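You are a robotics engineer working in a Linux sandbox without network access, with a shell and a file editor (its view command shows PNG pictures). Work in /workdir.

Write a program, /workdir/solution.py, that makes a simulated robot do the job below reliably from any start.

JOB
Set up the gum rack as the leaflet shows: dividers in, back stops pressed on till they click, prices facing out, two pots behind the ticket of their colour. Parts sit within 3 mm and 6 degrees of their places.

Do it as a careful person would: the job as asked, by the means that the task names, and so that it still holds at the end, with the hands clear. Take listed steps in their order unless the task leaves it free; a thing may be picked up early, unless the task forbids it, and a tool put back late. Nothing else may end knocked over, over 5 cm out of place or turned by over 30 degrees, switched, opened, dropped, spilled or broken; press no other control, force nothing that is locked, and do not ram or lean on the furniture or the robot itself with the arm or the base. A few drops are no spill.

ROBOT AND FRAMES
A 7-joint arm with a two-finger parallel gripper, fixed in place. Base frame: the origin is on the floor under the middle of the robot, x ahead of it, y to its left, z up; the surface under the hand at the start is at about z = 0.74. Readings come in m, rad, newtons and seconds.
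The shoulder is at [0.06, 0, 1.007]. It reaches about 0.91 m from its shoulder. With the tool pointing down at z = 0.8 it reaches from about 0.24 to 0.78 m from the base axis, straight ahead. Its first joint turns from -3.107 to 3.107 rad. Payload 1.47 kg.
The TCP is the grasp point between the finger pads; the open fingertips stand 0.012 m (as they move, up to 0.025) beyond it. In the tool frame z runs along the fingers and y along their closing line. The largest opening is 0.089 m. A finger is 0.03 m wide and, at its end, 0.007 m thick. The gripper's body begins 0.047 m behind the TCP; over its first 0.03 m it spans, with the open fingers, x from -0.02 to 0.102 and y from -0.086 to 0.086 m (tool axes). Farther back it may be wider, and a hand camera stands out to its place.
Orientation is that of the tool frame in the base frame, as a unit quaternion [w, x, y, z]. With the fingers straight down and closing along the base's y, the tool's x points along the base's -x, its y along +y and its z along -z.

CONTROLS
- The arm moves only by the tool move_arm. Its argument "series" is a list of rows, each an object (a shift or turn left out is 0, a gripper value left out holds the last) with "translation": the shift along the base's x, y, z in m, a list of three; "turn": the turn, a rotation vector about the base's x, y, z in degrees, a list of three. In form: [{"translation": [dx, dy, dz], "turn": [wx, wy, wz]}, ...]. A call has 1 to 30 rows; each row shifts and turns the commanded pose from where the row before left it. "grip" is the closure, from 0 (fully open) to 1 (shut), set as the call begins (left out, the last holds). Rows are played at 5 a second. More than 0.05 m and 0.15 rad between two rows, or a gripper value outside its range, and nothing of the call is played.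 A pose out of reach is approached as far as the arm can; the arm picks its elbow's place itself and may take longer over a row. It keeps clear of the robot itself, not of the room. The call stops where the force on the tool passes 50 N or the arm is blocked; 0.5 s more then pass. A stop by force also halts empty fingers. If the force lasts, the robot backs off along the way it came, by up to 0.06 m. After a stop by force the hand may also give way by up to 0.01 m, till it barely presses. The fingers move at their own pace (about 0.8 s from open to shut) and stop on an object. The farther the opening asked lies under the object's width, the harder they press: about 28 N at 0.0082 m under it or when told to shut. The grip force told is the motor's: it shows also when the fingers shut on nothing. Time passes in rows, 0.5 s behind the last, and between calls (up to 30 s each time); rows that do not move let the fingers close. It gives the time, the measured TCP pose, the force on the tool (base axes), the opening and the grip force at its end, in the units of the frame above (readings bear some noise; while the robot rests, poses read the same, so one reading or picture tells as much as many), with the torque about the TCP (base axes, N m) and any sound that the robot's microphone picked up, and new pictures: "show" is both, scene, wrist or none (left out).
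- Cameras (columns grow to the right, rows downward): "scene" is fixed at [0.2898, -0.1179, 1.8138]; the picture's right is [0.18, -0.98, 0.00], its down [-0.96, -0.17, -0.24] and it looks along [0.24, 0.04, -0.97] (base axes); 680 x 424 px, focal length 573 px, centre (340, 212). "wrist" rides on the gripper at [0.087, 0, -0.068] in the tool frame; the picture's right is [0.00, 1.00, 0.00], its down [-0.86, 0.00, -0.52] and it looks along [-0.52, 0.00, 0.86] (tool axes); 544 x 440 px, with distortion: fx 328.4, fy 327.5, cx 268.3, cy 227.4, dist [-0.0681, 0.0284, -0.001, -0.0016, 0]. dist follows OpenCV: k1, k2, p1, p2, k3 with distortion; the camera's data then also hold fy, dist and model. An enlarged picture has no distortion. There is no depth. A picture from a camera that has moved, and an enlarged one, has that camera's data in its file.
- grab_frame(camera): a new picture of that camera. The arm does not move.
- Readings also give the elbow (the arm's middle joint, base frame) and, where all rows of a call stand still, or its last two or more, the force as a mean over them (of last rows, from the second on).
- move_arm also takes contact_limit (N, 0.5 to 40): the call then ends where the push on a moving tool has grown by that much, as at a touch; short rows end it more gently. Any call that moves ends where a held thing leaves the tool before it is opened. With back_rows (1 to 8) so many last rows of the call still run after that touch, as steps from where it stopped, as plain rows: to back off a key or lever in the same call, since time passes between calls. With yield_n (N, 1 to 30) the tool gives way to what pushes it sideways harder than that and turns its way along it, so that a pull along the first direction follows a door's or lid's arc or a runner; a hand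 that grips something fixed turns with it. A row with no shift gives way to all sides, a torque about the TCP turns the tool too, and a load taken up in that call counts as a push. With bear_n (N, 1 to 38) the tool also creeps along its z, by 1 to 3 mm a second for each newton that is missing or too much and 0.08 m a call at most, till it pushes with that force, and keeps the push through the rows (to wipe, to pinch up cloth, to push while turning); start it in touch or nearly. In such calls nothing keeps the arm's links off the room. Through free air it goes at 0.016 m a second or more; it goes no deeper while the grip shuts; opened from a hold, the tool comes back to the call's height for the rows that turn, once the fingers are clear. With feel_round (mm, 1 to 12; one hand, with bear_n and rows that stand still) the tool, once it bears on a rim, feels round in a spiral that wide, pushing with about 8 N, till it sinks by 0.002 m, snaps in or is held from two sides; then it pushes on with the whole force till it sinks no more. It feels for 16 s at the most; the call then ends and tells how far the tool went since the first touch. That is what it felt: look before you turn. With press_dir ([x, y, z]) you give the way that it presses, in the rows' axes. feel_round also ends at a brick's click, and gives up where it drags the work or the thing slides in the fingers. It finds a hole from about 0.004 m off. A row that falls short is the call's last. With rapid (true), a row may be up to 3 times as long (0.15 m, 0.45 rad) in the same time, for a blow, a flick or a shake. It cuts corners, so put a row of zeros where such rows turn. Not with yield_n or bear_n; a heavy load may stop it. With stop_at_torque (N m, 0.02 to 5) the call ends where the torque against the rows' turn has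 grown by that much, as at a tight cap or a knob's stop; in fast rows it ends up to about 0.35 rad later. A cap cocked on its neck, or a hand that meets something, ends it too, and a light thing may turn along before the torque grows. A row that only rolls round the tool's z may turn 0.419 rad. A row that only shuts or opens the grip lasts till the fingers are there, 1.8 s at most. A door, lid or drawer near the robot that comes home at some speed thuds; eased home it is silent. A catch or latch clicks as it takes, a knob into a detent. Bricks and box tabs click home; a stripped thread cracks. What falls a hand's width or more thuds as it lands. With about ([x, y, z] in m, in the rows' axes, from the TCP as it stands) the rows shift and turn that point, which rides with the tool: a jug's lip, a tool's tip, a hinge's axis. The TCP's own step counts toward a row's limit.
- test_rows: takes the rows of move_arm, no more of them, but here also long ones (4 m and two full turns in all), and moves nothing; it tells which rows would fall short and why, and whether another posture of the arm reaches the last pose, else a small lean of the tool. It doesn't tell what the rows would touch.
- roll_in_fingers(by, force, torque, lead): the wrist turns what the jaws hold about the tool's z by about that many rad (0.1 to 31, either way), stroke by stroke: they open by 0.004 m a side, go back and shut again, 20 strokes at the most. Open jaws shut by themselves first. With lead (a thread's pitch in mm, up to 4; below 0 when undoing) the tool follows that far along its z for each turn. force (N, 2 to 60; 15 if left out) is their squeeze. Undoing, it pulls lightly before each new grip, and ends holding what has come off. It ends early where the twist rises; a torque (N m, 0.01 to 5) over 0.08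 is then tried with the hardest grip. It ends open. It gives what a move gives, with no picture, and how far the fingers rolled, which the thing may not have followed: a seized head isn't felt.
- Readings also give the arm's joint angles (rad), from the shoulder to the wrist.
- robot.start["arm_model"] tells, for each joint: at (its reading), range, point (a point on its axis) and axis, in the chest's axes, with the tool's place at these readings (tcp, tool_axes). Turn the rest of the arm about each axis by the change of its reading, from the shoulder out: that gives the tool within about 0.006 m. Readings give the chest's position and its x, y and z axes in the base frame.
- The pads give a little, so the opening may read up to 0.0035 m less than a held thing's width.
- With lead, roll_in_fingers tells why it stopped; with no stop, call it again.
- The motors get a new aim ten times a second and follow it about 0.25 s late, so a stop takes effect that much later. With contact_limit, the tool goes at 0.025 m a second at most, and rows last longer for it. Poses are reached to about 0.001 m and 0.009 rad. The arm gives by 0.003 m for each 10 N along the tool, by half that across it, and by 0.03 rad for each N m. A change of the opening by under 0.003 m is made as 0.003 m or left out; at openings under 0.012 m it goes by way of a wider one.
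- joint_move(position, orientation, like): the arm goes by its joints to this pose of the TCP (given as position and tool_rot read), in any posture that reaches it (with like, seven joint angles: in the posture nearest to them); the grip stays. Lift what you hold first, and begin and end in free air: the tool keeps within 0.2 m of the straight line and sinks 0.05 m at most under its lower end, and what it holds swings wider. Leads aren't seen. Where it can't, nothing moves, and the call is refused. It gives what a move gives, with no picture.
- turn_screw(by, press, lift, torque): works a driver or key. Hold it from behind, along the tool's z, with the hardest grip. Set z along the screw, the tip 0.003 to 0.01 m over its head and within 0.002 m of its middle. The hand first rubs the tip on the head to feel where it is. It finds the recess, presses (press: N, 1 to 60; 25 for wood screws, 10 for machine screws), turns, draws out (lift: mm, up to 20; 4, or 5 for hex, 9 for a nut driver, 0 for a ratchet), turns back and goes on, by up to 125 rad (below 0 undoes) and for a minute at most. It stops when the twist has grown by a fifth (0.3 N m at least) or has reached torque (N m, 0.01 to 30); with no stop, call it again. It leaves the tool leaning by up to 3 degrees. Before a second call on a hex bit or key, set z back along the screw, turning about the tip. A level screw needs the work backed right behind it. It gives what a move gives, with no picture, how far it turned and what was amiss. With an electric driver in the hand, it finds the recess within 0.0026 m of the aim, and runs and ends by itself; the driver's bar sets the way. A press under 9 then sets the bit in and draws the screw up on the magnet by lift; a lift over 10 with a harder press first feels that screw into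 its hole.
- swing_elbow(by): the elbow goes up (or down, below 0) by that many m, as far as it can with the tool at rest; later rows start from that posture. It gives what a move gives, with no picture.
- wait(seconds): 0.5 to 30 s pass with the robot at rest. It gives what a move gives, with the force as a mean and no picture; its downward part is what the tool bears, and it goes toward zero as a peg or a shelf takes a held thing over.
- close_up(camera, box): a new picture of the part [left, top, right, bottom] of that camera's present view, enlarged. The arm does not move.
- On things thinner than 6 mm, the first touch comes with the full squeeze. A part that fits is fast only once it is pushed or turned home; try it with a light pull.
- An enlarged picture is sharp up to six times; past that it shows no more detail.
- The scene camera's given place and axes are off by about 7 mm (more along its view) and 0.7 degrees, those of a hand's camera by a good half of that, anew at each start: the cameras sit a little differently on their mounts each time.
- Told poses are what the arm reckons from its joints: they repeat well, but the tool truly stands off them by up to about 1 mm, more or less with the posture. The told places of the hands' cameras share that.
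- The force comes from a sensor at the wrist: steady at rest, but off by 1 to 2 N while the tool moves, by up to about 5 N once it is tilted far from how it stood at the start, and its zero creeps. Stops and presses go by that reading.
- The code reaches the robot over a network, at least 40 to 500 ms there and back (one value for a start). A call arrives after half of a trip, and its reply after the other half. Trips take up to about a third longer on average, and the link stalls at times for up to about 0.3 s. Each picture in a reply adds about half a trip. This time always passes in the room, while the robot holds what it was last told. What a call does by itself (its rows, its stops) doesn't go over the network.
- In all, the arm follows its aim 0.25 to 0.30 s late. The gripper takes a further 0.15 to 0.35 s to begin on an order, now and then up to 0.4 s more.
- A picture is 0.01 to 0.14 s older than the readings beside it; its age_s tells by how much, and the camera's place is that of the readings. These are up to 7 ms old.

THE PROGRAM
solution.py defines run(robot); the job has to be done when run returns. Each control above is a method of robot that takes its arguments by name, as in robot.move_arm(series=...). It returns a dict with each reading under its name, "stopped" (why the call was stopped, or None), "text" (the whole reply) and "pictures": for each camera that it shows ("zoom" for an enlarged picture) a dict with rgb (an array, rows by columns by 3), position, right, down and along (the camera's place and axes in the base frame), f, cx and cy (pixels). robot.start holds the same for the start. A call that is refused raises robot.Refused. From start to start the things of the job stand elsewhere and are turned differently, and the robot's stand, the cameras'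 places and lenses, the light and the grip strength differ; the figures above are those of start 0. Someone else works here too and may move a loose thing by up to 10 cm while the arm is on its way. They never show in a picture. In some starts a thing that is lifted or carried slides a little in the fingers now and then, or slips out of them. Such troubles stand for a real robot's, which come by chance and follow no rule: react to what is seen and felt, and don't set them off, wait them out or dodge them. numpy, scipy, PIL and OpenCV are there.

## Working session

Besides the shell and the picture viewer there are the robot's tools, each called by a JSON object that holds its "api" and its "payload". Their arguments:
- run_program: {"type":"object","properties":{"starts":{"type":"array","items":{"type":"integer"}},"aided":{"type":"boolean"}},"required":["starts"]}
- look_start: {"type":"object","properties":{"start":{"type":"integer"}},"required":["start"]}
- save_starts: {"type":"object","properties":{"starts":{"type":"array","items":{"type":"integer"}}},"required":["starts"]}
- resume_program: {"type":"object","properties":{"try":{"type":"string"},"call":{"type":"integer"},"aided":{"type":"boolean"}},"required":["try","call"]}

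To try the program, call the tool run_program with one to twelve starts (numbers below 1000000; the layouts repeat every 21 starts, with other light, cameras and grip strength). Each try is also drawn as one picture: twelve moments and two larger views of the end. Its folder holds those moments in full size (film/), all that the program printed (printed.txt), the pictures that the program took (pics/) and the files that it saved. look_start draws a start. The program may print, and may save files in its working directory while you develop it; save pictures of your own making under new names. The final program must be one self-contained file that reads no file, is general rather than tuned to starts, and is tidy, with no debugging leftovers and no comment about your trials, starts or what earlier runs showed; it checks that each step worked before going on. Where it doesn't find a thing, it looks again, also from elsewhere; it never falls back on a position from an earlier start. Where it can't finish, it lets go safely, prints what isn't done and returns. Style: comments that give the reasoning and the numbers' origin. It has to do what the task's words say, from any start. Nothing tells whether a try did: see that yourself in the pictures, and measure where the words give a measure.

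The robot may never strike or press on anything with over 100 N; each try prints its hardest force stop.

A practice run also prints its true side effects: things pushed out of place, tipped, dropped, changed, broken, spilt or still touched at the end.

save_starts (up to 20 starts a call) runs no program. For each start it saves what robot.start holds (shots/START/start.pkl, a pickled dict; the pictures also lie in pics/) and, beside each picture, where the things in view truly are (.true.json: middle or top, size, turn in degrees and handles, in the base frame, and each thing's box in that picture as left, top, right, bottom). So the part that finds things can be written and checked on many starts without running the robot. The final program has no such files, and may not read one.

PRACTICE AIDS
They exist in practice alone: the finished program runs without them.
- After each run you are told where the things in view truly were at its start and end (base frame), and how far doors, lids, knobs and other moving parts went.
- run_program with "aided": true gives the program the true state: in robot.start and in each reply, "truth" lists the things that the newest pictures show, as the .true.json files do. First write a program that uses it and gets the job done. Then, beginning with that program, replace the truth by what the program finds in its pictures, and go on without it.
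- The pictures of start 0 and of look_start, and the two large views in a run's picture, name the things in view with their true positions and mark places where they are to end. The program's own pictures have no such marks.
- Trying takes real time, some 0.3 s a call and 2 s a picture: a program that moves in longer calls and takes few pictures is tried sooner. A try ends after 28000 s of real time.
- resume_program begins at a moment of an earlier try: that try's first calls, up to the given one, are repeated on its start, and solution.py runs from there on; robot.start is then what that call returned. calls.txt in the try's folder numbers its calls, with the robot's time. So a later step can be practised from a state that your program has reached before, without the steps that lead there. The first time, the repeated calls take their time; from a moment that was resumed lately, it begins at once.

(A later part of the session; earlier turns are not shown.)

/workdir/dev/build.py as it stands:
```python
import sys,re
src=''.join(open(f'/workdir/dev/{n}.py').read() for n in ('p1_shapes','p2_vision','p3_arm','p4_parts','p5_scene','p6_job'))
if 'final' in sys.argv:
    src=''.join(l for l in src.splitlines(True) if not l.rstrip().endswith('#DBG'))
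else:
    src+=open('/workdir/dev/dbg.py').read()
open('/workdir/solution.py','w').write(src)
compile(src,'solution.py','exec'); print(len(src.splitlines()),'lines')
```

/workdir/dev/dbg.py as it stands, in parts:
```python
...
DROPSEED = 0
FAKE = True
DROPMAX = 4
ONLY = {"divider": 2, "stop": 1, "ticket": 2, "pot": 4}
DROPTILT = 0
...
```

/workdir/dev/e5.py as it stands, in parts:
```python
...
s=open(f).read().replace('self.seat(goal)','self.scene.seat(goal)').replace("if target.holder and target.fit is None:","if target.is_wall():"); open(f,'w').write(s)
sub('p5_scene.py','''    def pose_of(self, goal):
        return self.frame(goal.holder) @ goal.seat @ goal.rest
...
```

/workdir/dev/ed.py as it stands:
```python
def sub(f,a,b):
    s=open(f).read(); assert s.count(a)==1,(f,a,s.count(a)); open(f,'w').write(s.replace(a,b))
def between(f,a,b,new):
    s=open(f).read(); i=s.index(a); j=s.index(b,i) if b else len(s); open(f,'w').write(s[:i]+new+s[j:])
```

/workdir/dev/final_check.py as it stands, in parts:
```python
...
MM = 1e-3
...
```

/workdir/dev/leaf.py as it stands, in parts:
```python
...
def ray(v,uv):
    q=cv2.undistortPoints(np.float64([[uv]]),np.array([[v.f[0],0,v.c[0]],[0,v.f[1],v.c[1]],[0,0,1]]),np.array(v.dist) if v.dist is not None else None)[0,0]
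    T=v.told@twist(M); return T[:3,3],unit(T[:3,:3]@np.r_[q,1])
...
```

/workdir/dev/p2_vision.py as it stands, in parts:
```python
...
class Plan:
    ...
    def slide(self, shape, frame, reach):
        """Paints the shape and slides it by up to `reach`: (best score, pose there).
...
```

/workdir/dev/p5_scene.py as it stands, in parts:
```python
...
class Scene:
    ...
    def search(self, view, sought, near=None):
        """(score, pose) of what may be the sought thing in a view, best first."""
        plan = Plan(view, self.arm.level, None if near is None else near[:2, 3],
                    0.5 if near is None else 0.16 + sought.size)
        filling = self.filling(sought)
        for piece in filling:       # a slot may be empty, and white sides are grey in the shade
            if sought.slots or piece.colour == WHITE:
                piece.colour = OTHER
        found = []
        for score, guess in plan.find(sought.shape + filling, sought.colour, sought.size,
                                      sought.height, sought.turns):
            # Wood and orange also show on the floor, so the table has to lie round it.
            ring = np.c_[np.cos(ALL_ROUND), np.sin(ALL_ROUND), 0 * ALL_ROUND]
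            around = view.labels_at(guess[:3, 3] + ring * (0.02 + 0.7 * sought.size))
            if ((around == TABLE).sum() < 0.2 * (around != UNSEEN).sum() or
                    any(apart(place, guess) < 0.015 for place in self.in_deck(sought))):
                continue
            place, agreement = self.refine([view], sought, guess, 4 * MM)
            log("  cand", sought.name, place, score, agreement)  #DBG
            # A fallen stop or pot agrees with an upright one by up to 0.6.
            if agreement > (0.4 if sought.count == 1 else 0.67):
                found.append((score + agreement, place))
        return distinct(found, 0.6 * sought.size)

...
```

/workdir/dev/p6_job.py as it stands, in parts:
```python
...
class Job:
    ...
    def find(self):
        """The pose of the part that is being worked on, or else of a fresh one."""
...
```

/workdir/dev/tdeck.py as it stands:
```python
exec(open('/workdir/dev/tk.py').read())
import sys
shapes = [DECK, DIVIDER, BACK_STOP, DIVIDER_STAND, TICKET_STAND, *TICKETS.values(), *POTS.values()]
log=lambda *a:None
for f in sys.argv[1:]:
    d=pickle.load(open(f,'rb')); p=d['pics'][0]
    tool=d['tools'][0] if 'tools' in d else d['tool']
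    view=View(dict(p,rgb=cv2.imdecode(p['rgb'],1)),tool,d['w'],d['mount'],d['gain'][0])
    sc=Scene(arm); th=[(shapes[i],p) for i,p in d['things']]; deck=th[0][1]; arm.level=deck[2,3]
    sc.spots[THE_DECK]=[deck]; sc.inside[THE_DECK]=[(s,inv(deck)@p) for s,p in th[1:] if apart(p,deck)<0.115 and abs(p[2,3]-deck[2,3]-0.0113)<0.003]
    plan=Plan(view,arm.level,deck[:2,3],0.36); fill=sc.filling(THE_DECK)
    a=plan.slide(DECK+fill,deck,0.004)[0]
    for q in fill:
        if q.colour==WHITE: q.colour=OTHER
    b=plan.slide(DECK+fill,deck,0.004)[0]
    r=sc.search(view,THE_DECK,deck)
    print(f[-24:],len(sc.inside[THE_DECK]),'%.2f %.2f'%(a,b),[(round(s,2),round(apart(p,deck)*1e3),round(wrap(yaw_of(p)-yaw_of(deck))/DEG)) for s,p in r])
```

```bash
cd /workdir/dev && python3 - <<'EOF'
from ed import *
sub('p5_scene.py','''        found = []
        for score, guess in plan.find(sought.shape + filling, sought.colour, sought.size,
                                      sought.height, sought.turns):
''','''        shape, found = sought.shape + filling, []
        guesses = plan.find(shape, sought.colour, sought.size, sought.height, sought.turns)
        for score, guess in guesses + ([] if near is None else [plan.slide(shape, near, 4 * MM)]):
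''')
s=open('dbg.py').read()
s=s.replace('FAKE = True','FAKE = False').replace('ONLY = {"divider": 2, "stop": 1, "ticket": 2, "pot": 4}','ONLY = {}')
open('dbg.py','w').write(s)
EOF
python3 build.py; export OMP_NUM_THREADS=1 OPENBLAS_NUM_THREADS=1; python3 tdeck.py $(for r in ../runs/014_start4{3,6,9}; do ls $r/held0{09,15,23}.pkl; done) 2>&1 | sed 's/np.float64//g' | cut -c1-120; head -8 dbg.py
```

```text
2409 lines
/014_start43/held009.pkl 4 0.38 0.61 [((1.56), 0, 0)]
/014_start43/held015.pkl 6 0.37 0.60 [((1.49), 0, 0)]
/014_start43/held023.pkl 10 0.52 0.70 [((1.48), 0, 0)]
/014_start46/held009.pkl 4 0.34 0.69 [((1.53), 0, 0), ((1.25), 427, -98)]
/014_start46/held015.pkl 6 0.42 0.60 [((1.56), 0, 0), ((1.24), 432, 82)]
/014_start46/held023.pkl 8 0.28 0.41 [((1.09), 0, 0)]
/014_start49/held009.pkl 4 0.36 0.59 [((1.52), 1, 0)]
/014_start49/held015.pkl 7 0.38 0.54 [((1.4), 2, 0)]
/014_start49/held023.pkl 11 0.50 0.62 [((1.36), 1, 0)]


DROPS = {}  # {"divider": (0, 0.8), "ticket": (0, 0.8), "stop": (0, 0.6), "pot": (0, 0.4)}
DROPSEED = 0
FAKE = False
DROPMAX = 4
ONLY = {}
DROPTILT = 0
```

{"api": "run_program", "payload": {"starts": [126,129,131,133,134,135], "aided": true}}

```text
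start 126: the program ran to its end; ended at 863 s after 535 calls; force stops 0; side effects: none; picture: runs/024_start126/film.png
truly, at the start (base frame, m): lane deck middle [0.49, -0.055, 0.752], turned -19.0 degrees; lane divider middle [0.587, 0.215, 0.772], turned -92.0 degrees; lane divider middle [0.586, 0.181, 0.772], turned -92.0 degrees; lane divider middle [0.585, 0.147, 0.772], turned -92.0 degrees; lane divider middle [0.584, 0.113, 0.772], turned -92.0 degrees; mint price ticket middle [0.606, 0.306, 0.774], turned -89.0 degrees; mint gum pot middle [0.728, -0.412, 0.78], turned -10.0 degrees; mint gum pot middle [0.51, -0.244, 0.78], turned -36.0 degrees; peach price ticket middle [0.654, 0.307, 0.774], turned -89.0 degrees; peach gum pot middle [0.626, -0.261, 0.78], turned 33.0 degrees; peach gum pot middle [0.439, -0.328, 0.78], turned -16.0 degrees; blueberry price ticket middle [0.558, 0.304, 0.774], turned -89.0 degrees; blueberry gum pot middle [0.555, -0.418, 0.78], turned 72.0 degrees; blueberry gum pot middle [0.521, -0.328, 0.78], turned 21.0 degrees; back stop middle [0.393, 0.305, 0.771], turned -84.0 degrees; back stop middle [0.758, 0.281, 0.771], turned -111.0 degrees
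truly, at the end (base frame, m): lane deck middle [0.489, -0.056, 0.752], turned -19.0 degrees; lane divider middle [0.578, -0.083, 0.773], turned -19.0 degrees; lane divider middle [0.519, -0.063, 0.773], turned -19.0 degrees; lane divider middle [0.461, -0.043, 0.773], turned -19.0 degrees; lane divider middle [0.403, -0.024, 0.773], turned -19.0 degrees; mint price ticket middle [0.402, -0.12, 0.775], turned -19.0 degrees; mint gum pot middle [0.416, -0.078, 0.792], turned -88.0 degrees; mint gum pot middle [0.433, -0.03, 0.792], turned -116.0 degrees; peach price ticket middle [0.46, -0.139, 0.775], turned -19.0 degrees; peach gum pot middle [0.474, -0.098, 0.792], turned -47.0 degrees; peach gum pot middle [0.491, -0.05, 0.792], turned -81.0 degrees; blueberry price ticket middle [0.519, -0.159, 0.775], turned -19.0 degrees; blueberry gum pot middle [0.533, -0.119, 0.792], turned 9.0 degrees; blueberry gum pot middle [0.549, -0.07, 0.792], turned 122.0 degrees; back stop middle [0.448, 0.015, 0.782], turned -19.0 degrees; back stop middle [0.565, -0.026, 0.782], turned -19.0 degrees
The rack is set up.

start 129: the program ran to its end; ended at 1334 s after 747 calls; force stops 0; side effects: none; picture: runs/024_start129/film.png
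truly, at the start (base frame, m): lane deck middle [0.536, 0.022, 0.752], turned 171.0 degrees; lane divider middle [0.611, 0.273, 0.772], turned -87.0 degrees; lane divider middle [0.613, 0.239, 0.772], turned -87.0 degrees; lane divider middle [0.615, 0.205, 0.772], turned -87.0 degrees; lane divider middle [0.616, 0.171, 0.772], turned -87.0 degrees; mint price ticket middle [0.637, 0.374, 0.774], turned -94.0 degrees; mint gum pot middle [0.641, -0.403, 0.78], turned -22.0 degrees; mint gum pot middle [0.482, -0.14, 0.78], turned -34.0 degrees; peach price ticket middle [0.685, 0.371, 0.774], turned -94.0 degrees; peach gum pot middle [0.682, -0.184, 0.78], turned 2.0 degrees; peach gum pot middle [0.411, -0.269, 0.78], turned -33.0 degrees; blueberry price ticket middle [0.589, 0.377, 0.774], turned -94.0 degrees; blueberry gum pot middle [0.674, -0.305, 0.78], turned 53.0 degrees; blueberry gum pot middle [0.576, -0.224, 0.78], turned 32.0 degrees; back stop middle [0.496, 0.528, 0.771], turned -98.0 degrees; back stop middle [0.705, 0.492, 0.771], turned -103.0 degrees
truly, at the end (base frame, m): lane deck middle [0.536, 0.022, 0.752], turned 171.0 degrees; lane divider middle [0.444, 0.035, 0.773], turned 171.0 degrees; lane divider middle [0.506, 0.025, 0.773], turned 171.0 degrees; lane divider middle [0.567, 0.014, 0.773], turned 171.0 degrees; lane divider middle [0.628, 0.005, 0.773], turned 171.0 degrees; mint price ticket middle [0.611, 0.099, 0.775], turned 171.0 degrees; mint gum pot middle [0.605, 0.058, 0.792], turned 90.0 degrees; mint gum pot middle [0.598, 0.006, 0.792], turned 60.0 degrees; peach price ticket middle [0.551, 0.108, 0.775], turned 171.0 degrees; peach gum pot middle [0.544, 0.067, 0.792], turned 96.0 degrees; peach gum pot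 middle [0.535, 0.016, 0.792], turned 91.0 degrees; blueberry price ticket middle [0.49, 0.119, 0.775], turned 172.0 degrees; blueberry gum pot middle [0.482, 0.076, 0.792], turned -17.0 degrees; blueberry gum pot middle [0.474, 0.026, 0.792], turned 142.0 degrees; back stop middle [0.589, -0.04, 0.782], turned 171.0 degrees; back stop middle [0.467, -0.02, 0.782], turned 170.0 degrees
slip back stop [0.51  0.364 0.844] 
The rack is set up.

start 131: the program ran to its end; ended at 1188 s after 577 calls; force stops 0; side effects: none; picture: runs/024_start131/film.png
truly, at the start (base frame, m): lane deck middle [0.532, -0.104, 0.752], turned -1.0 degrees; lane divider middle [0.641, 0.166, 0.772], turned -89.0 degrees; lane divider middle [0.642, 0.132, 0.772], turned -89.0 degrees; lane divider middle [0.642, 0.098, 0.772], turned -89.0 degrees; lane divider middle [0.642, 0.064, 0.772], turned -89.0 degrees; mint price ticket middle [0.503, 0.283, 0.774], turned -87.0 degrees; mint gum pot middle [0.665, -0.468, 0.78], turned -8.0 degrees; mint gum pot middle [0.45, -0.265, 0.78], turned -14.0 degrees; peach price ticket middle [0.551, 0.285, 0.774], turned -87.0 degrees; peach gum pot middle [0.699, -0.199, 0.78], turned 25.0 degrees; peach gum pot middle [0.408, -0.449, 0.78], turned -158.0 degrees; blueberry price ticket middle [0.456, 0.28, 0.774], turned -87.0 degrees; blueberry gum pot middle [0.615, -0.36, 0.78], turned 51.0 degrees; blueberry gum pot middle [0.558, -0.273, 0.78], turned -129.0 degrees; back stop middle [0.466, 0.389, 0.771], turned -63.0 degrees; back stop middle [0.744, 0.258, 0.771], turned -125.0 degrees
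truly, at the end (base frame, m): lane deck middle [0.531, -0.104, 0.752], turned 0.0 degrees; lane divider middle [0.623, -0.102, 0.773], turned 0.0 degrees; lane divider middle [0.562, -0.102, 0.773], turned -1.0 degrees; lane divider middle [0.5, -0.1, 0.773], turned 0.0 degrees; lane divider middle [0.438, -0.1, 0.773], turned 0.0 degrees; mint price ticket middle [0.468, -0.189, 0.775], turned 0.0 degrees; mint gum pot middle [0.469, -0.15, 0.792], turned -53.0 degrees; mint gum pot middle [0.469, -0.098, 0.792], turned -74.0 degrees; peach price ticket middle [0.531, -0.192, 0.775], turned 0.0 degrees; peach gum pot middle [0.531, -0.15, 0.792], turned -51.0 degrees; peach gum pot middle [0.53, -0.097, 0.792], turned 157.0 degrees; blueberry price ticket middle [0.592, -0.191, 0.775], turned 0.0 degrees; blueberry gum pot middle [0.593, -0.149, 0.792], turned 171.0 degrees; blueberry gum pot middle [0.594, -0.099, 0.792], turned 170.0 degrees; back stop middle [0.47, -0.05, 0.782], turned 0.0 degrees; back stop middle [0.594, -0.051, 0.782], turned 0.0 degrees
The rack is set up.

start 133: the program ran to its end; ended at 847 s after 544 calls; force stops 0; side effects: none; picture: runs/024_start133/film.png
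truly, at the start (base frame, m): lane deck middle [0.499, -0.119, 0.752], turned -25.0 degrees; lane divider middle [0.609, 0.158, 0.772], turned -90.0 degrees; lane divider middle [0.61, 0.124, 0.772], turned -90.0 degrees; lane divider middle [0.61, 0.09, 0.772], turned -90.0 degrees; lane divider middle [0.61, 0.056, 0.772], turned -90.0 degrees; mint price ticket middle [0.561, 0.238, 0.774], turned -79.0 degrees; mint gum pot middle [0.634, -0.55, 0.78], turned 1.0 degrees; mint gum pot middle [0.519, -0.302, 0.78], turned -54.0 degrees; peach price ticket middle [0.608, 0.247, 0.774], turned -79.0 degrees; peach gum pot middle [0.611, -0.305, 0.78], turned 26.0 degrees; peach gum pot middle [0.392, -0.37, 0.78], turned -14.0 degrees; blueberry price ticket middle [0.514, 0.229, 0.774], turned -79.0 degrees; blueberry gum pot middle [0.622, -0.466, 0.78], turned 59.0 degrees; blueberry gum pot middle [0.49, -0.423, 0.78], turned 39.0 degrees; back stop middle [0.383, 0.295, 0.771], turned -82.0 degrees; back stop middle [0.722, 0.292, 0.771], turned -95.0 degrees
truly, at the end (base frame, m): lane deck middle [0.498, -0.119, 0.752], turned -25.0 degrees; lane divider middle [0.584, -0.156, 0.773], turned -25.0 degrees; lane divider middle [0.528, -0.13, 0.773], turned -25.0 degrees; lane divider middle [0.472, -0.104, 0.773], turned -25.0 degrees; lane divider middle [0.415, -0.078, 0.773], turned -25.0 degrees; mint price ticket middle [0.406, -0.173, 0.775], turned -25.0 degrees; mint gum pot middle [0.423, -0.135, 0.792], turned 111.0 degrees; mint gum pot middle [0.445, -0.089, 0.792], turned -140.0 degrees; peach price ticket middle [0.461, -0.199, 0.775], turned -25.0 degrees; peach gum pot middle [0.48, -0.161, 0.792], turned -59.0 degrees; peach gum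 pot middle [0.501, -0.114, 0.792], turned -87.0 degrees; blueberry price ticket middle [0.517, -0.224, 0.775], turned -25.0 degrees; blueberry gum pot middle [0.536, -0.187, 0.792], turned -12.0 degrees; blueberry gum pot middle [0.557, -0.14, 0.792], turned -34.0 degrees; back stop middle [0.577, -0.097, 0.782], turned -25.0 degrees; back stop middle [0.521, -0.071, 0.782], turned -25.0 degrees
The rack is set up.

start 134: the program ran to its end; ended at 871 s after 552 calls; force stops 0; side effects: none; picture: runs/024_start134/film.png
truly, at the start (base frame, m): lane deck middle [0.432, -0.054, 0.752], turned -168.0 degrees; lane divider middle [0.52, 0.21, 0.772], turned -84.0 degrees; lane divider middle [0.523, 0.176, 0.772], turned -84.0 degrees; lane divider middle [0.527, 0.142, 0.772], turned -84.0 degrees; lane divider middle [0.53, 0.109, 0.772], turned -84.0 degrees; mint price ticket middle [0.634, 0.303, 0.774], turned -89.0 degrees; mint gum pot middle [0.696, -0.416, 0.78], turned 14.0 degrees; mint gum pot middle [0.429, -0.247, 0.78], turned 95.0 degrees; peach price ticket middle [0.682, 0.304, 0.774], turned -89.0 degrees; peach gum pot middle [0.601, -0.295, 0.78], turned 13.0 degrees; peach gum pot middle [0.418, -0.365, 0.78], turned -82.0 degrees; blueberry price ticket middle [0.586, 0.302, 0.774], turned -89.0 degrees; blueberry gum pot middle [0.614, -0.401, 0.78], turned 33.0 degrees; blueberry gum pot middle [0.508, -0.365, 0.78], turned -156.0 degrees; back stop middle [0.489, 0.344, 0.771], turned -77.0 degrees; back stop middle [0.677, 0.398, 0.771], turned -68.0 degrees
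truly, at the end (base frame, m): lane deck middle [0.432, -0.053, 0.752], turned -168.0 degrees; lane divider middle [0.342, -0.076, 0.773], turned -168.0 degrees; lane divider middle [0.403, -0.063, 0.773], turned -168.0 degrees; lane divider middle [0.463, -0.05, 0.773], turned -168.0 degrees; lane divider middle [0.523, -0.036, 0.773], turned -168.0 degrees; mint price ticket middle [0.475, 0.045, 0.775], turned -168.0 degrees; mint gum pot middle [0.483, 0.004, 0.792], turned -32.0 degrees; mint gum pot middle [0.495, -0.047, 0.792], turned 48.0 degrees; peach price ticket middle [0.413, 0.032, 0.775], turned -168.0 degrees; peach gum pot middle [0.422, -0.009, 0.792], turned 147.0 degrees; peach gum pot middle [0.433, -0.059, 0.792], turned 66.0 degrees; blueberry price ticket middle [0.353, 0.018, 0.775], turned -168.0 degrees; blueberry gum pot middle [0.362, -0.022, 0.792], turned -15.0 degrees; blueberry gum pot middle [0.373, -0.072, 0.792], turned -9.0 degrees; back stop middle [0.504, -0.092, 0.782], turned -169.0 degrees; back stop middle [0.382, -0.118, 0.782], turned -168.0 degrees
The rack is set up.

start 135: the program ran to its end; ended at 1011 s after 582 calls; force stops 0; side effects: none; picture: runs/024_start135/film.png
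truly, at the start (base frame, m): lane deck middle [0.636, 0.057, 0.752], turned 4.0 degrees; lane divider middle [0.446, 0.321, 0.772], turned -79.0 degrees; lane divider middle [0.453, 0.288, 0.772], turned -79.0 degrees; lane divider middle [0.459, 0.255, 0.772], turned -79.0 degrees; lane divider middle [0.466, 0.221, 0.772], turned -79.0 degrees; mint price ticket middle [0.655, 0.303, 0.774], turned -85.0 degrees; mint gum pot middle [0.623, -0.34, 0.78], turned -21.0 degrees; mint gum pot middle [0.41, -0.078, 0.78], turned -152.0 degrees; peach price ticket middle [0.703, 0.308, 0.774], turned -85.0 degrees; peach gum pot middle [0.683, -0.115, 0.78], turned 16.0 degrees; peach gum pot middle [0.511, -0.319, 0.78], turned -11.0 degrees; blueberry price ticket middle [0.607, 0.299, 0.774], turned -85.0 degrees; blueberry gum pot middle [0.733, -0.238, 0.78], turned 50.0 degrees; blueberry gum pot middle [0.533, -0.229, 0.78], turned 13.0 degrees; back stop middle [0.633, 0.431, 0.771], turned -125.0 degrees; back stop middle [0.736, 0.417, 0.771], turned -128.0 degrees
truly, at the end (base frame, m): lane deck middle [0.636, 0.057, 0.752], turned 5.0 degrees; lane divider middle [0.728, 0.068, 0.773], turned 5.0 degrees; lane divider middle [0.667, 0.063, 0.773], turned 5.0 degrees; lane divider middle [0.603, 0.058, 0.773], turned 5.0 degrees; lane divider middle [0.541, 0.052, 0.773], turned 5.0 degrees; mint price ticket middle [0.581, -0.035, 0.775], turned 5.0 degrees; mint gum pot middle [0.577, 0.008, 0.792], turned 105.0 degrees; mint gum pot middle [0.573, 0.059, 0.792], turned -42.0 degrees; peach price ticket middle [0.642, -0.03, 0.775], turned 5.0 degrees; peach gum pot middle [0.64, 0.012, 0.792], turned 124.0 degrees; peach gum pot middle [0.635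, 0.063, 0.792], turned 119.0 degrees; blueberry price ticket middle [0.705, -0.025, 0.775], turned 4.0 degrees; blueberry gum pot middle [0.7, 0.017, 0.792], turned 160.0 degrees; blueberry gum pot middle [0.697, 0.068, 0.792], turned -40.0 degrees; back stop middle [0.631, 0.11, 0.782], turned 5.0 degrees; back stop middle [0.693, 0.115, 0.782], turned 5.0 degrees
The rack is set up.
```

```bash
cd /workdir/dev; bash sum.sh ../runs/024* | cut -c1-700; ls ../runs/024_start135 | grep -v "^fit\|^held"; python3 -c "
from PIL import Image; im=Image.open('../runs/024_start135/film.png'); print(im.size)"
```

```text
== ../runs/024_start126 [0.15 -0.63 -1.82 -4.22 -3.34 -8.22] [1.00 0.92 0.96 1.00] <490.1 -55
 |d: -0.9 |d: -1.0 |d: -0.7 |d: -0.9 |bs: 0.7 p28 |bs: 0.4 p28 T-62.8,0.5 |bs10: 0.7 p20 |mt: -1.6 |pt: -0.0 |bt: -0.9 |mp: -0.5 |pp: 0.5 |bp: 0.1 |mp20: -0.0 |pp: 0.6 |bp: 0.5
The rack is set up.

== ../runs/024_start129 [0.19 0.12 -1.75 3.66 -1.41 -2.04] [1.00 0.89 0.78 0.90] <536.2 22.5 
 |d: 5.6 |d: -0.8 |d: 1.8 |d: -1.1 |bs: SLID[-0.10,3.96,6.64/0.93 1.0 p28 |bs5: 1.5 p28 T-61.9,-1.0 |bs25: REST-None/25 1.0 |bs: SLIP H FOUND |bs6: !back stop is not where it w H FOUND |bs15: REST-None/55 SLID[0.87,-0.68,115.00/0.79 0.3 H FOUND |bs: 0.9 p20 |mt: SLID[-0.71,5.96,-13.67/0.88 SLID[0.02,4.19,13.23/0.90 SLID[0.27,11.12,14.87/0.96 SLID[-1.37,-3.41,-26.22/0.91 7.8 C0.32T H FOUND |mt12: -0.6 C0.66T T1.3,-2.1 |pt10: -0.9 C0.72T |bt: -1.2 |mp: -0.2 I0.1,1.6 |pp: 0.7 |bp: 0.1 |mp5: SLID[0.85,2.07,3.30/0.85 0.0 |pp: 0.6 |bp: -0.2 C0.57T H FOUND H FOUND I-0.0,1.4 I0.7,1.0
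slip back stop [0.51  0.364 0.844] 
The rack is set up.

== ../runs/024_start131 [-0.50 -0.02 -2.14 1.94 4.09 1.01] [1.00 0.95 0.96 0.96] <532.1 -103.
 |d: -0.4 |d: -0.3 |d: -0.4 |d: -0.8 |bs: 0.6 p28 |bs: 0.8 p20 T-61.9,-0.1 |bs5: !back stop is not where it w |bs: 0.2 p28 T1.1,2.1 |mt: -0.8 T-1.0,2.5 |pt: -1.0 |bt: -1.0 |mp: 0.0 I-1.4,0.2 |pp: 0.6 |bp: 0.3 I-0.7,-1.1 |mp15: -1.0 |pp: 0.8 |bp: -0.3 T-1.0,2.5 I-1.4,-0.5 I-0.7,-1.1
The rack is set up.

== ../runs/024_start133 [0.85 0.01 -2.36 2.08 -8.43 -2.63] [1.00 0.97 0.96 0.99] <498.2 -119.
 |d: -0.6 |d: -0.8 |d: -0.9 |d: -0.8 |bs: !back stop is not where it w |bs: 1.0 p20 T-129.8,247.1 |bs: 0.4 p20 |bs: 0.6 p28 |mt: -0.6 |pt: -0.4 |bt: SLID[0.45,4.82,9.93/0.92 1.1 |mp: -0.4 |pp: SLID[0.73,4.19,-21.49/0.94 0.6 |bp: SLID[0.82,3.70,-11.61/0.89 0.6 |mp25: REST-deck/25 -0.4 |pp: 0.6 |bp10: 0.2
The rack is set up.

== ../runs/024_start134 [-0.32 -0.40 -2.49 0.01 5.22 3.39] [1.00 0.97 0.96 0.98] <431.8 -53.9
 |d: -0.3 |d: -0.9 |d: -0.7 |d: -0.6 |bs: 0.5 p20 |bs: 0.7 p20 T-62.3,0.1 |bs5: 0.8 p20 |mt: -0.8 |pt: 0.1 |bt: -0.4 |mp: -0.2 |pp: -0.1 |bp: -0.0 |mp15: SLID[1.00,-1.23,-17.10/0.94 SLID[-0.34,4.11,1.34/0.93 0.8 |pp: 0.2 |bp: 0.3 I0.5,1.2
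The rack is set up.

== ../runs/024_start135 [0.07 -0.26 -2.54 0.37 -0.83 -3.94] [1.00 0.94 0.95 0.98] <637.1 57.2
 |d: -0.6 |d: -1.0 |d: -0.7 |d: -0.8 |bs: 1.1 p20 T91.6,319.8 |bs: 1.0 p28 T2.7,1.0 |bs20: REST-None/19 -1.7 |bs: 1.4 p20 |mt: -0.5 |pt: 1.0 |bt: -1.1 |mp: -1.0 |pp: 0.5 |bp: 0.6 |mp: -0.0 T2.1,1.1 |pp: 0.6 I0.6,-1.1 |bp5: -0.4 T2.1,1.1 I0.7,-1.2
The rack is set up.

calls.txt
film
film.png
log.txt
pics
printed.txt
shot001.jpg
solution.py
(1280, 1000)
```

View /workdir/runs/024_start135/film.png

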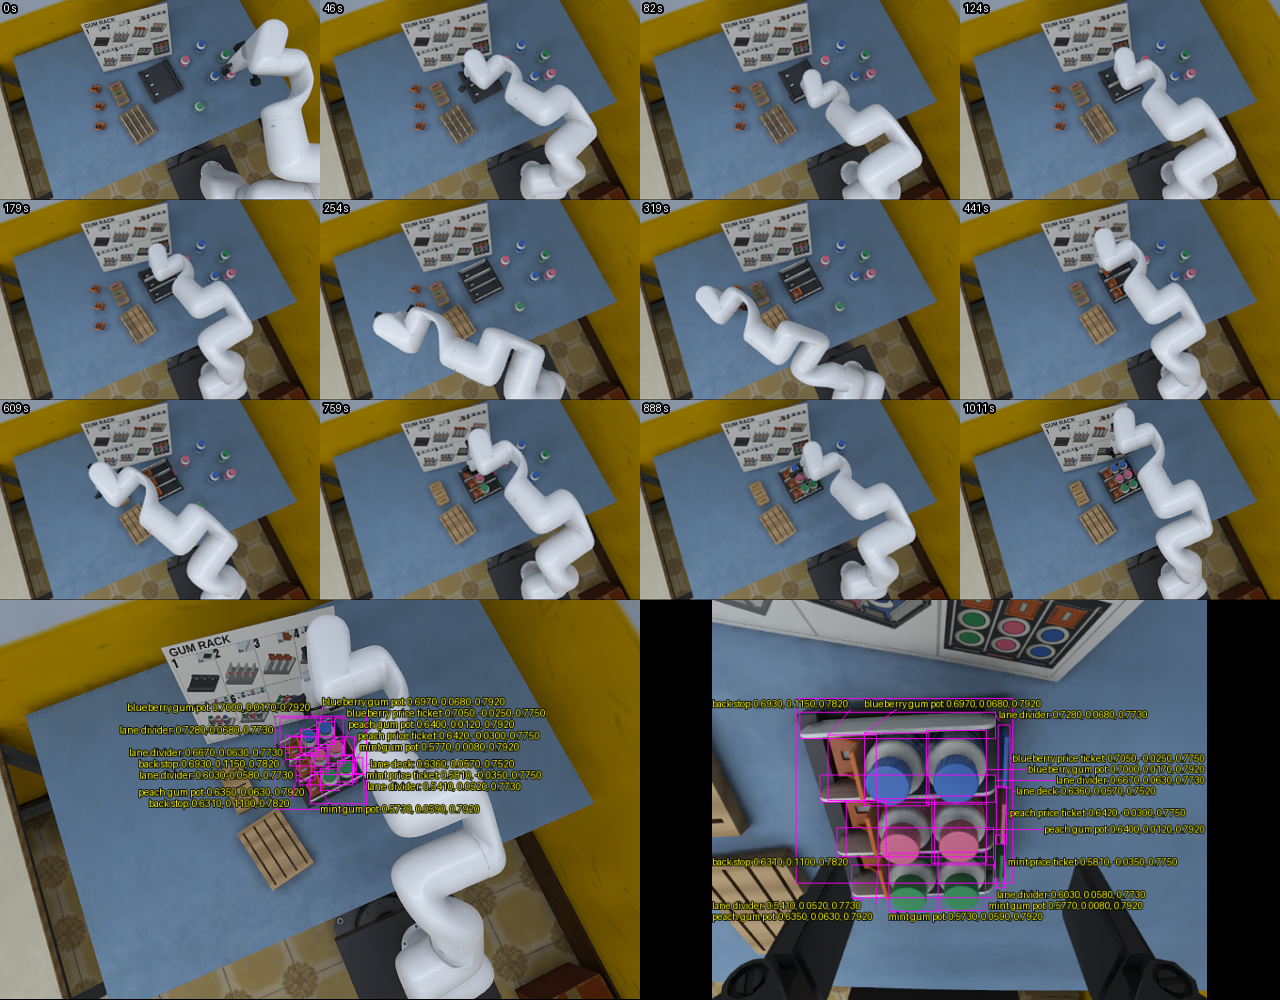

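```bash
cd /workdir/dev && python3 build.py final && cd .. && wc -l solution.py && python3 -m py_compile solution.py && grep -nE "log\(|dbg_|FAKE|DROPS|ONLY|#DBG|open\(|pickle|truth" solution.py | head -20; sed -n 1,260p solution.py
```

```text
2230 lines
2230 solution.py
"""Sets up the gum rack: dividers, back stops, price tickets, then two rows of pots.

The slots leave only 0.6 mm a side, less than the hand camera's mounting error and the
arm's step. So the program calibrates the camera on the deck and the fingers, and before
each part goes in it measures the part in the fingers and the deck in the same picture.
Parts are found by their colours and then measured by laying their outlines on the edges.

Lengths are metres, except in the shapes, which are millimetres measured in close-ups.
"""
import contextlib
import copy
import functools
import itertools
from dataclasses import dataclass, replace

import cv2
import numpy as np
from numpy.linalg import inv, norm
from scipy.spatial import ConvexHull
from scipy.spatial.transform import Rotation

MM = 1e-3
DEG = np.pi / 180


class Trouble(Exception):
    """A step cannot be finished."""


# ---------------------------------------------------------------- poses (4 x 4 matrices)

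def pose(place=(0, 0, 0), axes=np.eye(3)):
    result = np.eye(4)
    result[:3, :3], result[:3, 3] = axes, place
    return result


def twist(six):
    """The pose given by a shift and a rotation vector."""
    return pose(six[:3], cv2.Rodrigues(np.array(six[3:], float))[0])


def untwist(frame):
    return np.r_[frame[:3, 3], Rotation.from_matrix(frame[:3, :3]).as_rotvec()]


def flat(x, y, z=0.0, yaw=0.0):
    return twist([x, y, z, 0, 0, yaw])


def tipped(x=0, y=0, z=0):
    """A turn given as a rotation vector in degrees."""
    return twist(np.array([0, 0, 0, x, y, z]) * DEG)


def raised(frame, height):
    return flat(0, 0, height) @ frame


def apply(frame, points):
    return np.asarray(points) @ frame[:3, :3].T + frame[:3, 3]


def unit(vectors):
    return vectors / np.maximum(norm(vectors, axis=-1, keepdims=True), 1e-12)


def wrap(angle):
    return (angle + np.pi) % (2 * np.pi) - np.pi


def yaw_of(frame):
    return np.arctan2(frame[1, 0], frame[0, 0])


def tilt_of(frame):
    """The angle between a frame's z and the upright."""
    return np.arccos(np.clip(frame[2, 2], -1, 1))


def apart(one, other):
    """Level distance between two poses."""
    return norm(one[:2, 3] - other[:2, 3])


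def hand(place, heading, lean=0.0):
    """Tool pose, fingers down, camera towards `heading`; `lean` swings the tips that way."""
    return flat(*place, heading) @ twist([0, 0, 0, np.pi, 0, 0]) @ twist([0, 0, 0, 0, lean, 0])


# ---------------------------------------------------------------- shapes

OTHER, TABLE, DARK, WHITE, WOOD, ORANGE, MINT, PEACH, BLUEBERRY, UNSEEN = range(10)
FLAVOURS = {MINT: "mint", PEACH: "peach", BLUEBERRY: "blueberry"}


class Piece:
    """Points along edges, each with the edge's way and the normals of its two faces."""

    def __init__(self, edges, colour=OTHER, corners=None, planes=None, radius=0.0):
        self.colour, self.corners, self.planes, self.radius = colour, corners, planes, radius
        rows = []
        for start, end, left, right in edges:
            count = int(np.clip(norm(end - start) / (1.5 * MM), 3, 50))
            rows += [(start + (end - start) * (i + 0.5) / count, unit(end - start), left, right)
                     for i in range(count)]
        self.points, self.ways, self.left, self.right = np.array(rows).transpose(1, 0, 2)

    def moved(self, frame):
        new, axes = copy.copy(self), frame[:3, :3].T
        new.points = apply(frame, self.points)
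        new.ways, new.left, new.right = self.ways @ axes, self.left @ axes, self.right @ axes
        if self.corners is not None:
            new.corners, new.planes = apply(frame, self.corners), self.planes @ inv(frame)
        return new

    def hides(self, points, eye, margin):
        """Which of the lines from the points to the eye pass through this piece."""
        if self.planes is None:
            return np.zeros(len(points), bool)
        normals = self.planes[:, :3].T
        rate = (eye - points) @ normals
        cut = (self.radius + margin - points @ normals - self.planes[:, 3]) / (rate + 1e-12)
        enter = np.where(rate < 0, cut, 0).max(axis=1, initial=0)
        return enter < np.where(rate >= 0, cut, 1).min(axis=1, initial=1)


def solid(corners, colour, radius=0.0):
    """The convex body round the corners, grown by `radius` (which rounds its edges)."""
    corners = np.array(corners, float) * MM
    hull = ConvexHull(corners)
    normals, edges = hull.equations[:, :3], []
    for face, neighbours in enumerate(hull.neighbors):
        for k, other in enumerate(neighbours):
            if other > face and normals[face] @ normals[other] < 0.99999:
                edges.append((*corners[np.delete(hull.simplices[face], k)],
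                              normals[face], normals[other]))
    return Piece(edges, colour, corners, np.unique(hull.equations.round(7), axis=0), radius * MM)


def block(xs, ys, zs, colour, radius=0.0):
    spans = [(min(span) + radius, max(span) - radius) for span in (xs, ys, zs)]
    return solid(list(itertools.product(*spans)), colour, radius)


def turned(profile, colour):
    """A round body from (radius, height) pairs."""
    angles = np.arange(0, 360, 10) * DEG
    return solid([(r * np.cos(a), r * np.sin(a), z) for r, z in profile for a in angles], colour)


def drawn(path, normal=(0, 0, 1)):
    """A line on a face, such as the rim of a slot."""
    path, normal = np.array(path, float) * MM, np.array(normal, float)
    return Piece([(a, b, normal, -normal) for a, b in zip(path, path[1:])])


def rim(x, half, y_from, y_to, z, closed=True):
    path = [(x - half, y_from, z), (x - half, y_to, z), (x + half, y_to, z), (x + half, y_from, z)]
    return drawn(path + path[:1] * closed)


def moved(shape, frame):
    return [piece.moved(frame) for piece in shape]


def bodies(shape):
    """The pieces that are not mere lines."""
    return [piece for piece in shape if piece.corners is not None]


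def corners_of(shape):
    return np.vstack([piece.corners for piece in bodies(shape)])


def middle_of(shape):
    """The middle of the box round a shape."""
    corners = corners_of(shape)
    return (corners.min(axis=0) + corners.max(axis=0)) / 2


def heights(shape, frame):
    """The z of a shape's lowest and of its highest point."""
    spans = [apply(frame, piece.corners)[:, 2] + sign * piece.radius
             for piece in bodies(shape) for sign in (-1, 1)]
    return min(map(np.min, spans)), max(map(np.max, spans))


def gap(shape, points):
    """About how near the points come to the shape; below 0 if one is inside."""
    return min(((piece.planes[:, :3] @ points.T + piece.planes[:, 3:]).max(axis=0).min(initial=1)
                - piece.radius for piece in bodies(shape)), default=1)


def edge_points(shape, spacing):
    """Points along a shape's edges, thinned out to about this spacing."""
    points = np.vstack([piece.points for piece in bodies(shape)])
    return points[np.unique((points / spacing).round(), axis=0, return_index=True)[1]]


class Clutter:
    """What stands on the table, for telling how much room a move leaves."""

    def __init__(self, pieces):
        self.pieces, self.points = pieces, edge_points(pieces, 3 * MM)
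        self.lows = np.array([piece.corners.min(axis=0) for piece in pieces])
        self.highs = np.array([piece.corners.max(axis=0) for piece in pieces])

    def room(self, shape, frame, enough=6 * MM):
        """How far a shape at this pose stays from it all, counted up to `enough`."""
        room = enough
        for piece in bodies(shape):
            corners = apply(frame, piece.corners)
            low, high = corners.min(axis=0) - enough, corners.max(axis=0) + enough
            near = np.flatnonzero(((self.lows < high) & (self.highs > low)).all(axis=1))
            if len(near):
                points = self.points[((self.points > low) & (self.points < high)).all(axis=1)]
                room = min(room, gap([piece], apply(inv(frame), points)),
                           gap([self.pieces[i] for i in near], corners))
        return room


# Every shape has its origin in the middle of its underside. The deck's front is towards -y.
LANES = (-62, 0, 62)
NOTCHES = (-93, -31, 31, 93)
FLOOR, STUD_TOP, RAIL_TOP = 10, 18, 24.1
SEAT = 11.3                 # the height at which parts come to rest on the deck, by touch
DECK = ([block((-103.9, 103.9), (-96.45, 96.45), (0, FLOOR), DARK),
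         block((-103.9, 103.9), (-96.45, -72.7), (FLOOR, RAIL_TOP), DARK),
         block((-103.9, 103.9), (77.6, 96.45), (FLOOR, RAIL_TOP), DARK)]
        + [block((x - 3.95, x + 3.95), (46.6, 64.45), (FLOOR, STUD_TOP), WHITE) for x in LANES]
        + [rim(x, 23.7, -90.1, -84.95, RAIL_TOP) for x in LANES]
        + [rim(x, 2.6, *ys, RAIL_TOP, closed=False)
           for x in NOTCHES for ys in ((-72.7, -81.3), (77.6, 86.25))])

# Flat parts lie along x, and the fingers close on them along y.
DIVIDER = [solid([(side * x, y, z) for side in (-1, 1) for y in (-1.7, 1.7)
                  for x, z in [(82.65, 0.3)] + [(71.15 + 11.5 * np.cos(a), 32.2 + 11.5 * np.sin(a))
                                                for a in np.linspace(0, np.pi / 2, 5)]],
                 WHITE, 0.3)]
BACK_STOP = ([block((-22, 22), (-20.5, -15.55), (0, 62), ORANGE, 1.5),
              block((-21.9, 21.9), (-15.55, 20.4), (0, 11), ORANGE, 0.3),
              rim(0, 4.6, -7, 12, 11)]
             + [solid([(side * x, y, z) for x in (17.7, 20.5)
                       for y, z in ((-15.55, 11), (14.2, 11), (-15.55, 35.7))], ORANGE)
                for side in (-1, 1)])
TICKETS = {colour: [block((-23, 23), (-2, 2), (0, 48), colour, 0.8)]   # price towards -y
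           for colour in (*FLAVOURS, OTHER)}
POTS = {colour: [turned([(23.5, 0), (25.2, 2), (25.2, 10)], WHITE),
                 turned([(25.35, 10), (25.35, 49)], colour),
                 turned([(25.2, 49), (25.2, 52.3), (23, 55.8), (17.3, 64)], WHITE),
                 turned([(17.3, 64), (17.3, 79.4), (16.3, 80.4)], colour)] for colour in FLAVOURS}

LABEL_HALF, LABEL_FOOT, LABEL_TOP = 20, 17, 45                         # a ticket's price label

# The wooden stands in which dividers and tickets come, and their slots (12 mm deep).
DIVIDER_STAND = [block((-92.2, 92.2), (-67.2, 67.2), (0, 22.4), WOOD, 0.5)]
DIVIDER_SLOTS = [flat(0, y * MM, 10 * MM) for y in (-51, -17, 17, 51)]
TICKET_STAND = [block((-35, 35), (-70, 70), (0, 22.3), WOOD, 0.5)]
TICKET_SLOTS = [flat(0, y * MM, 10 * MM) for y in (-48, 0, 48)]
```

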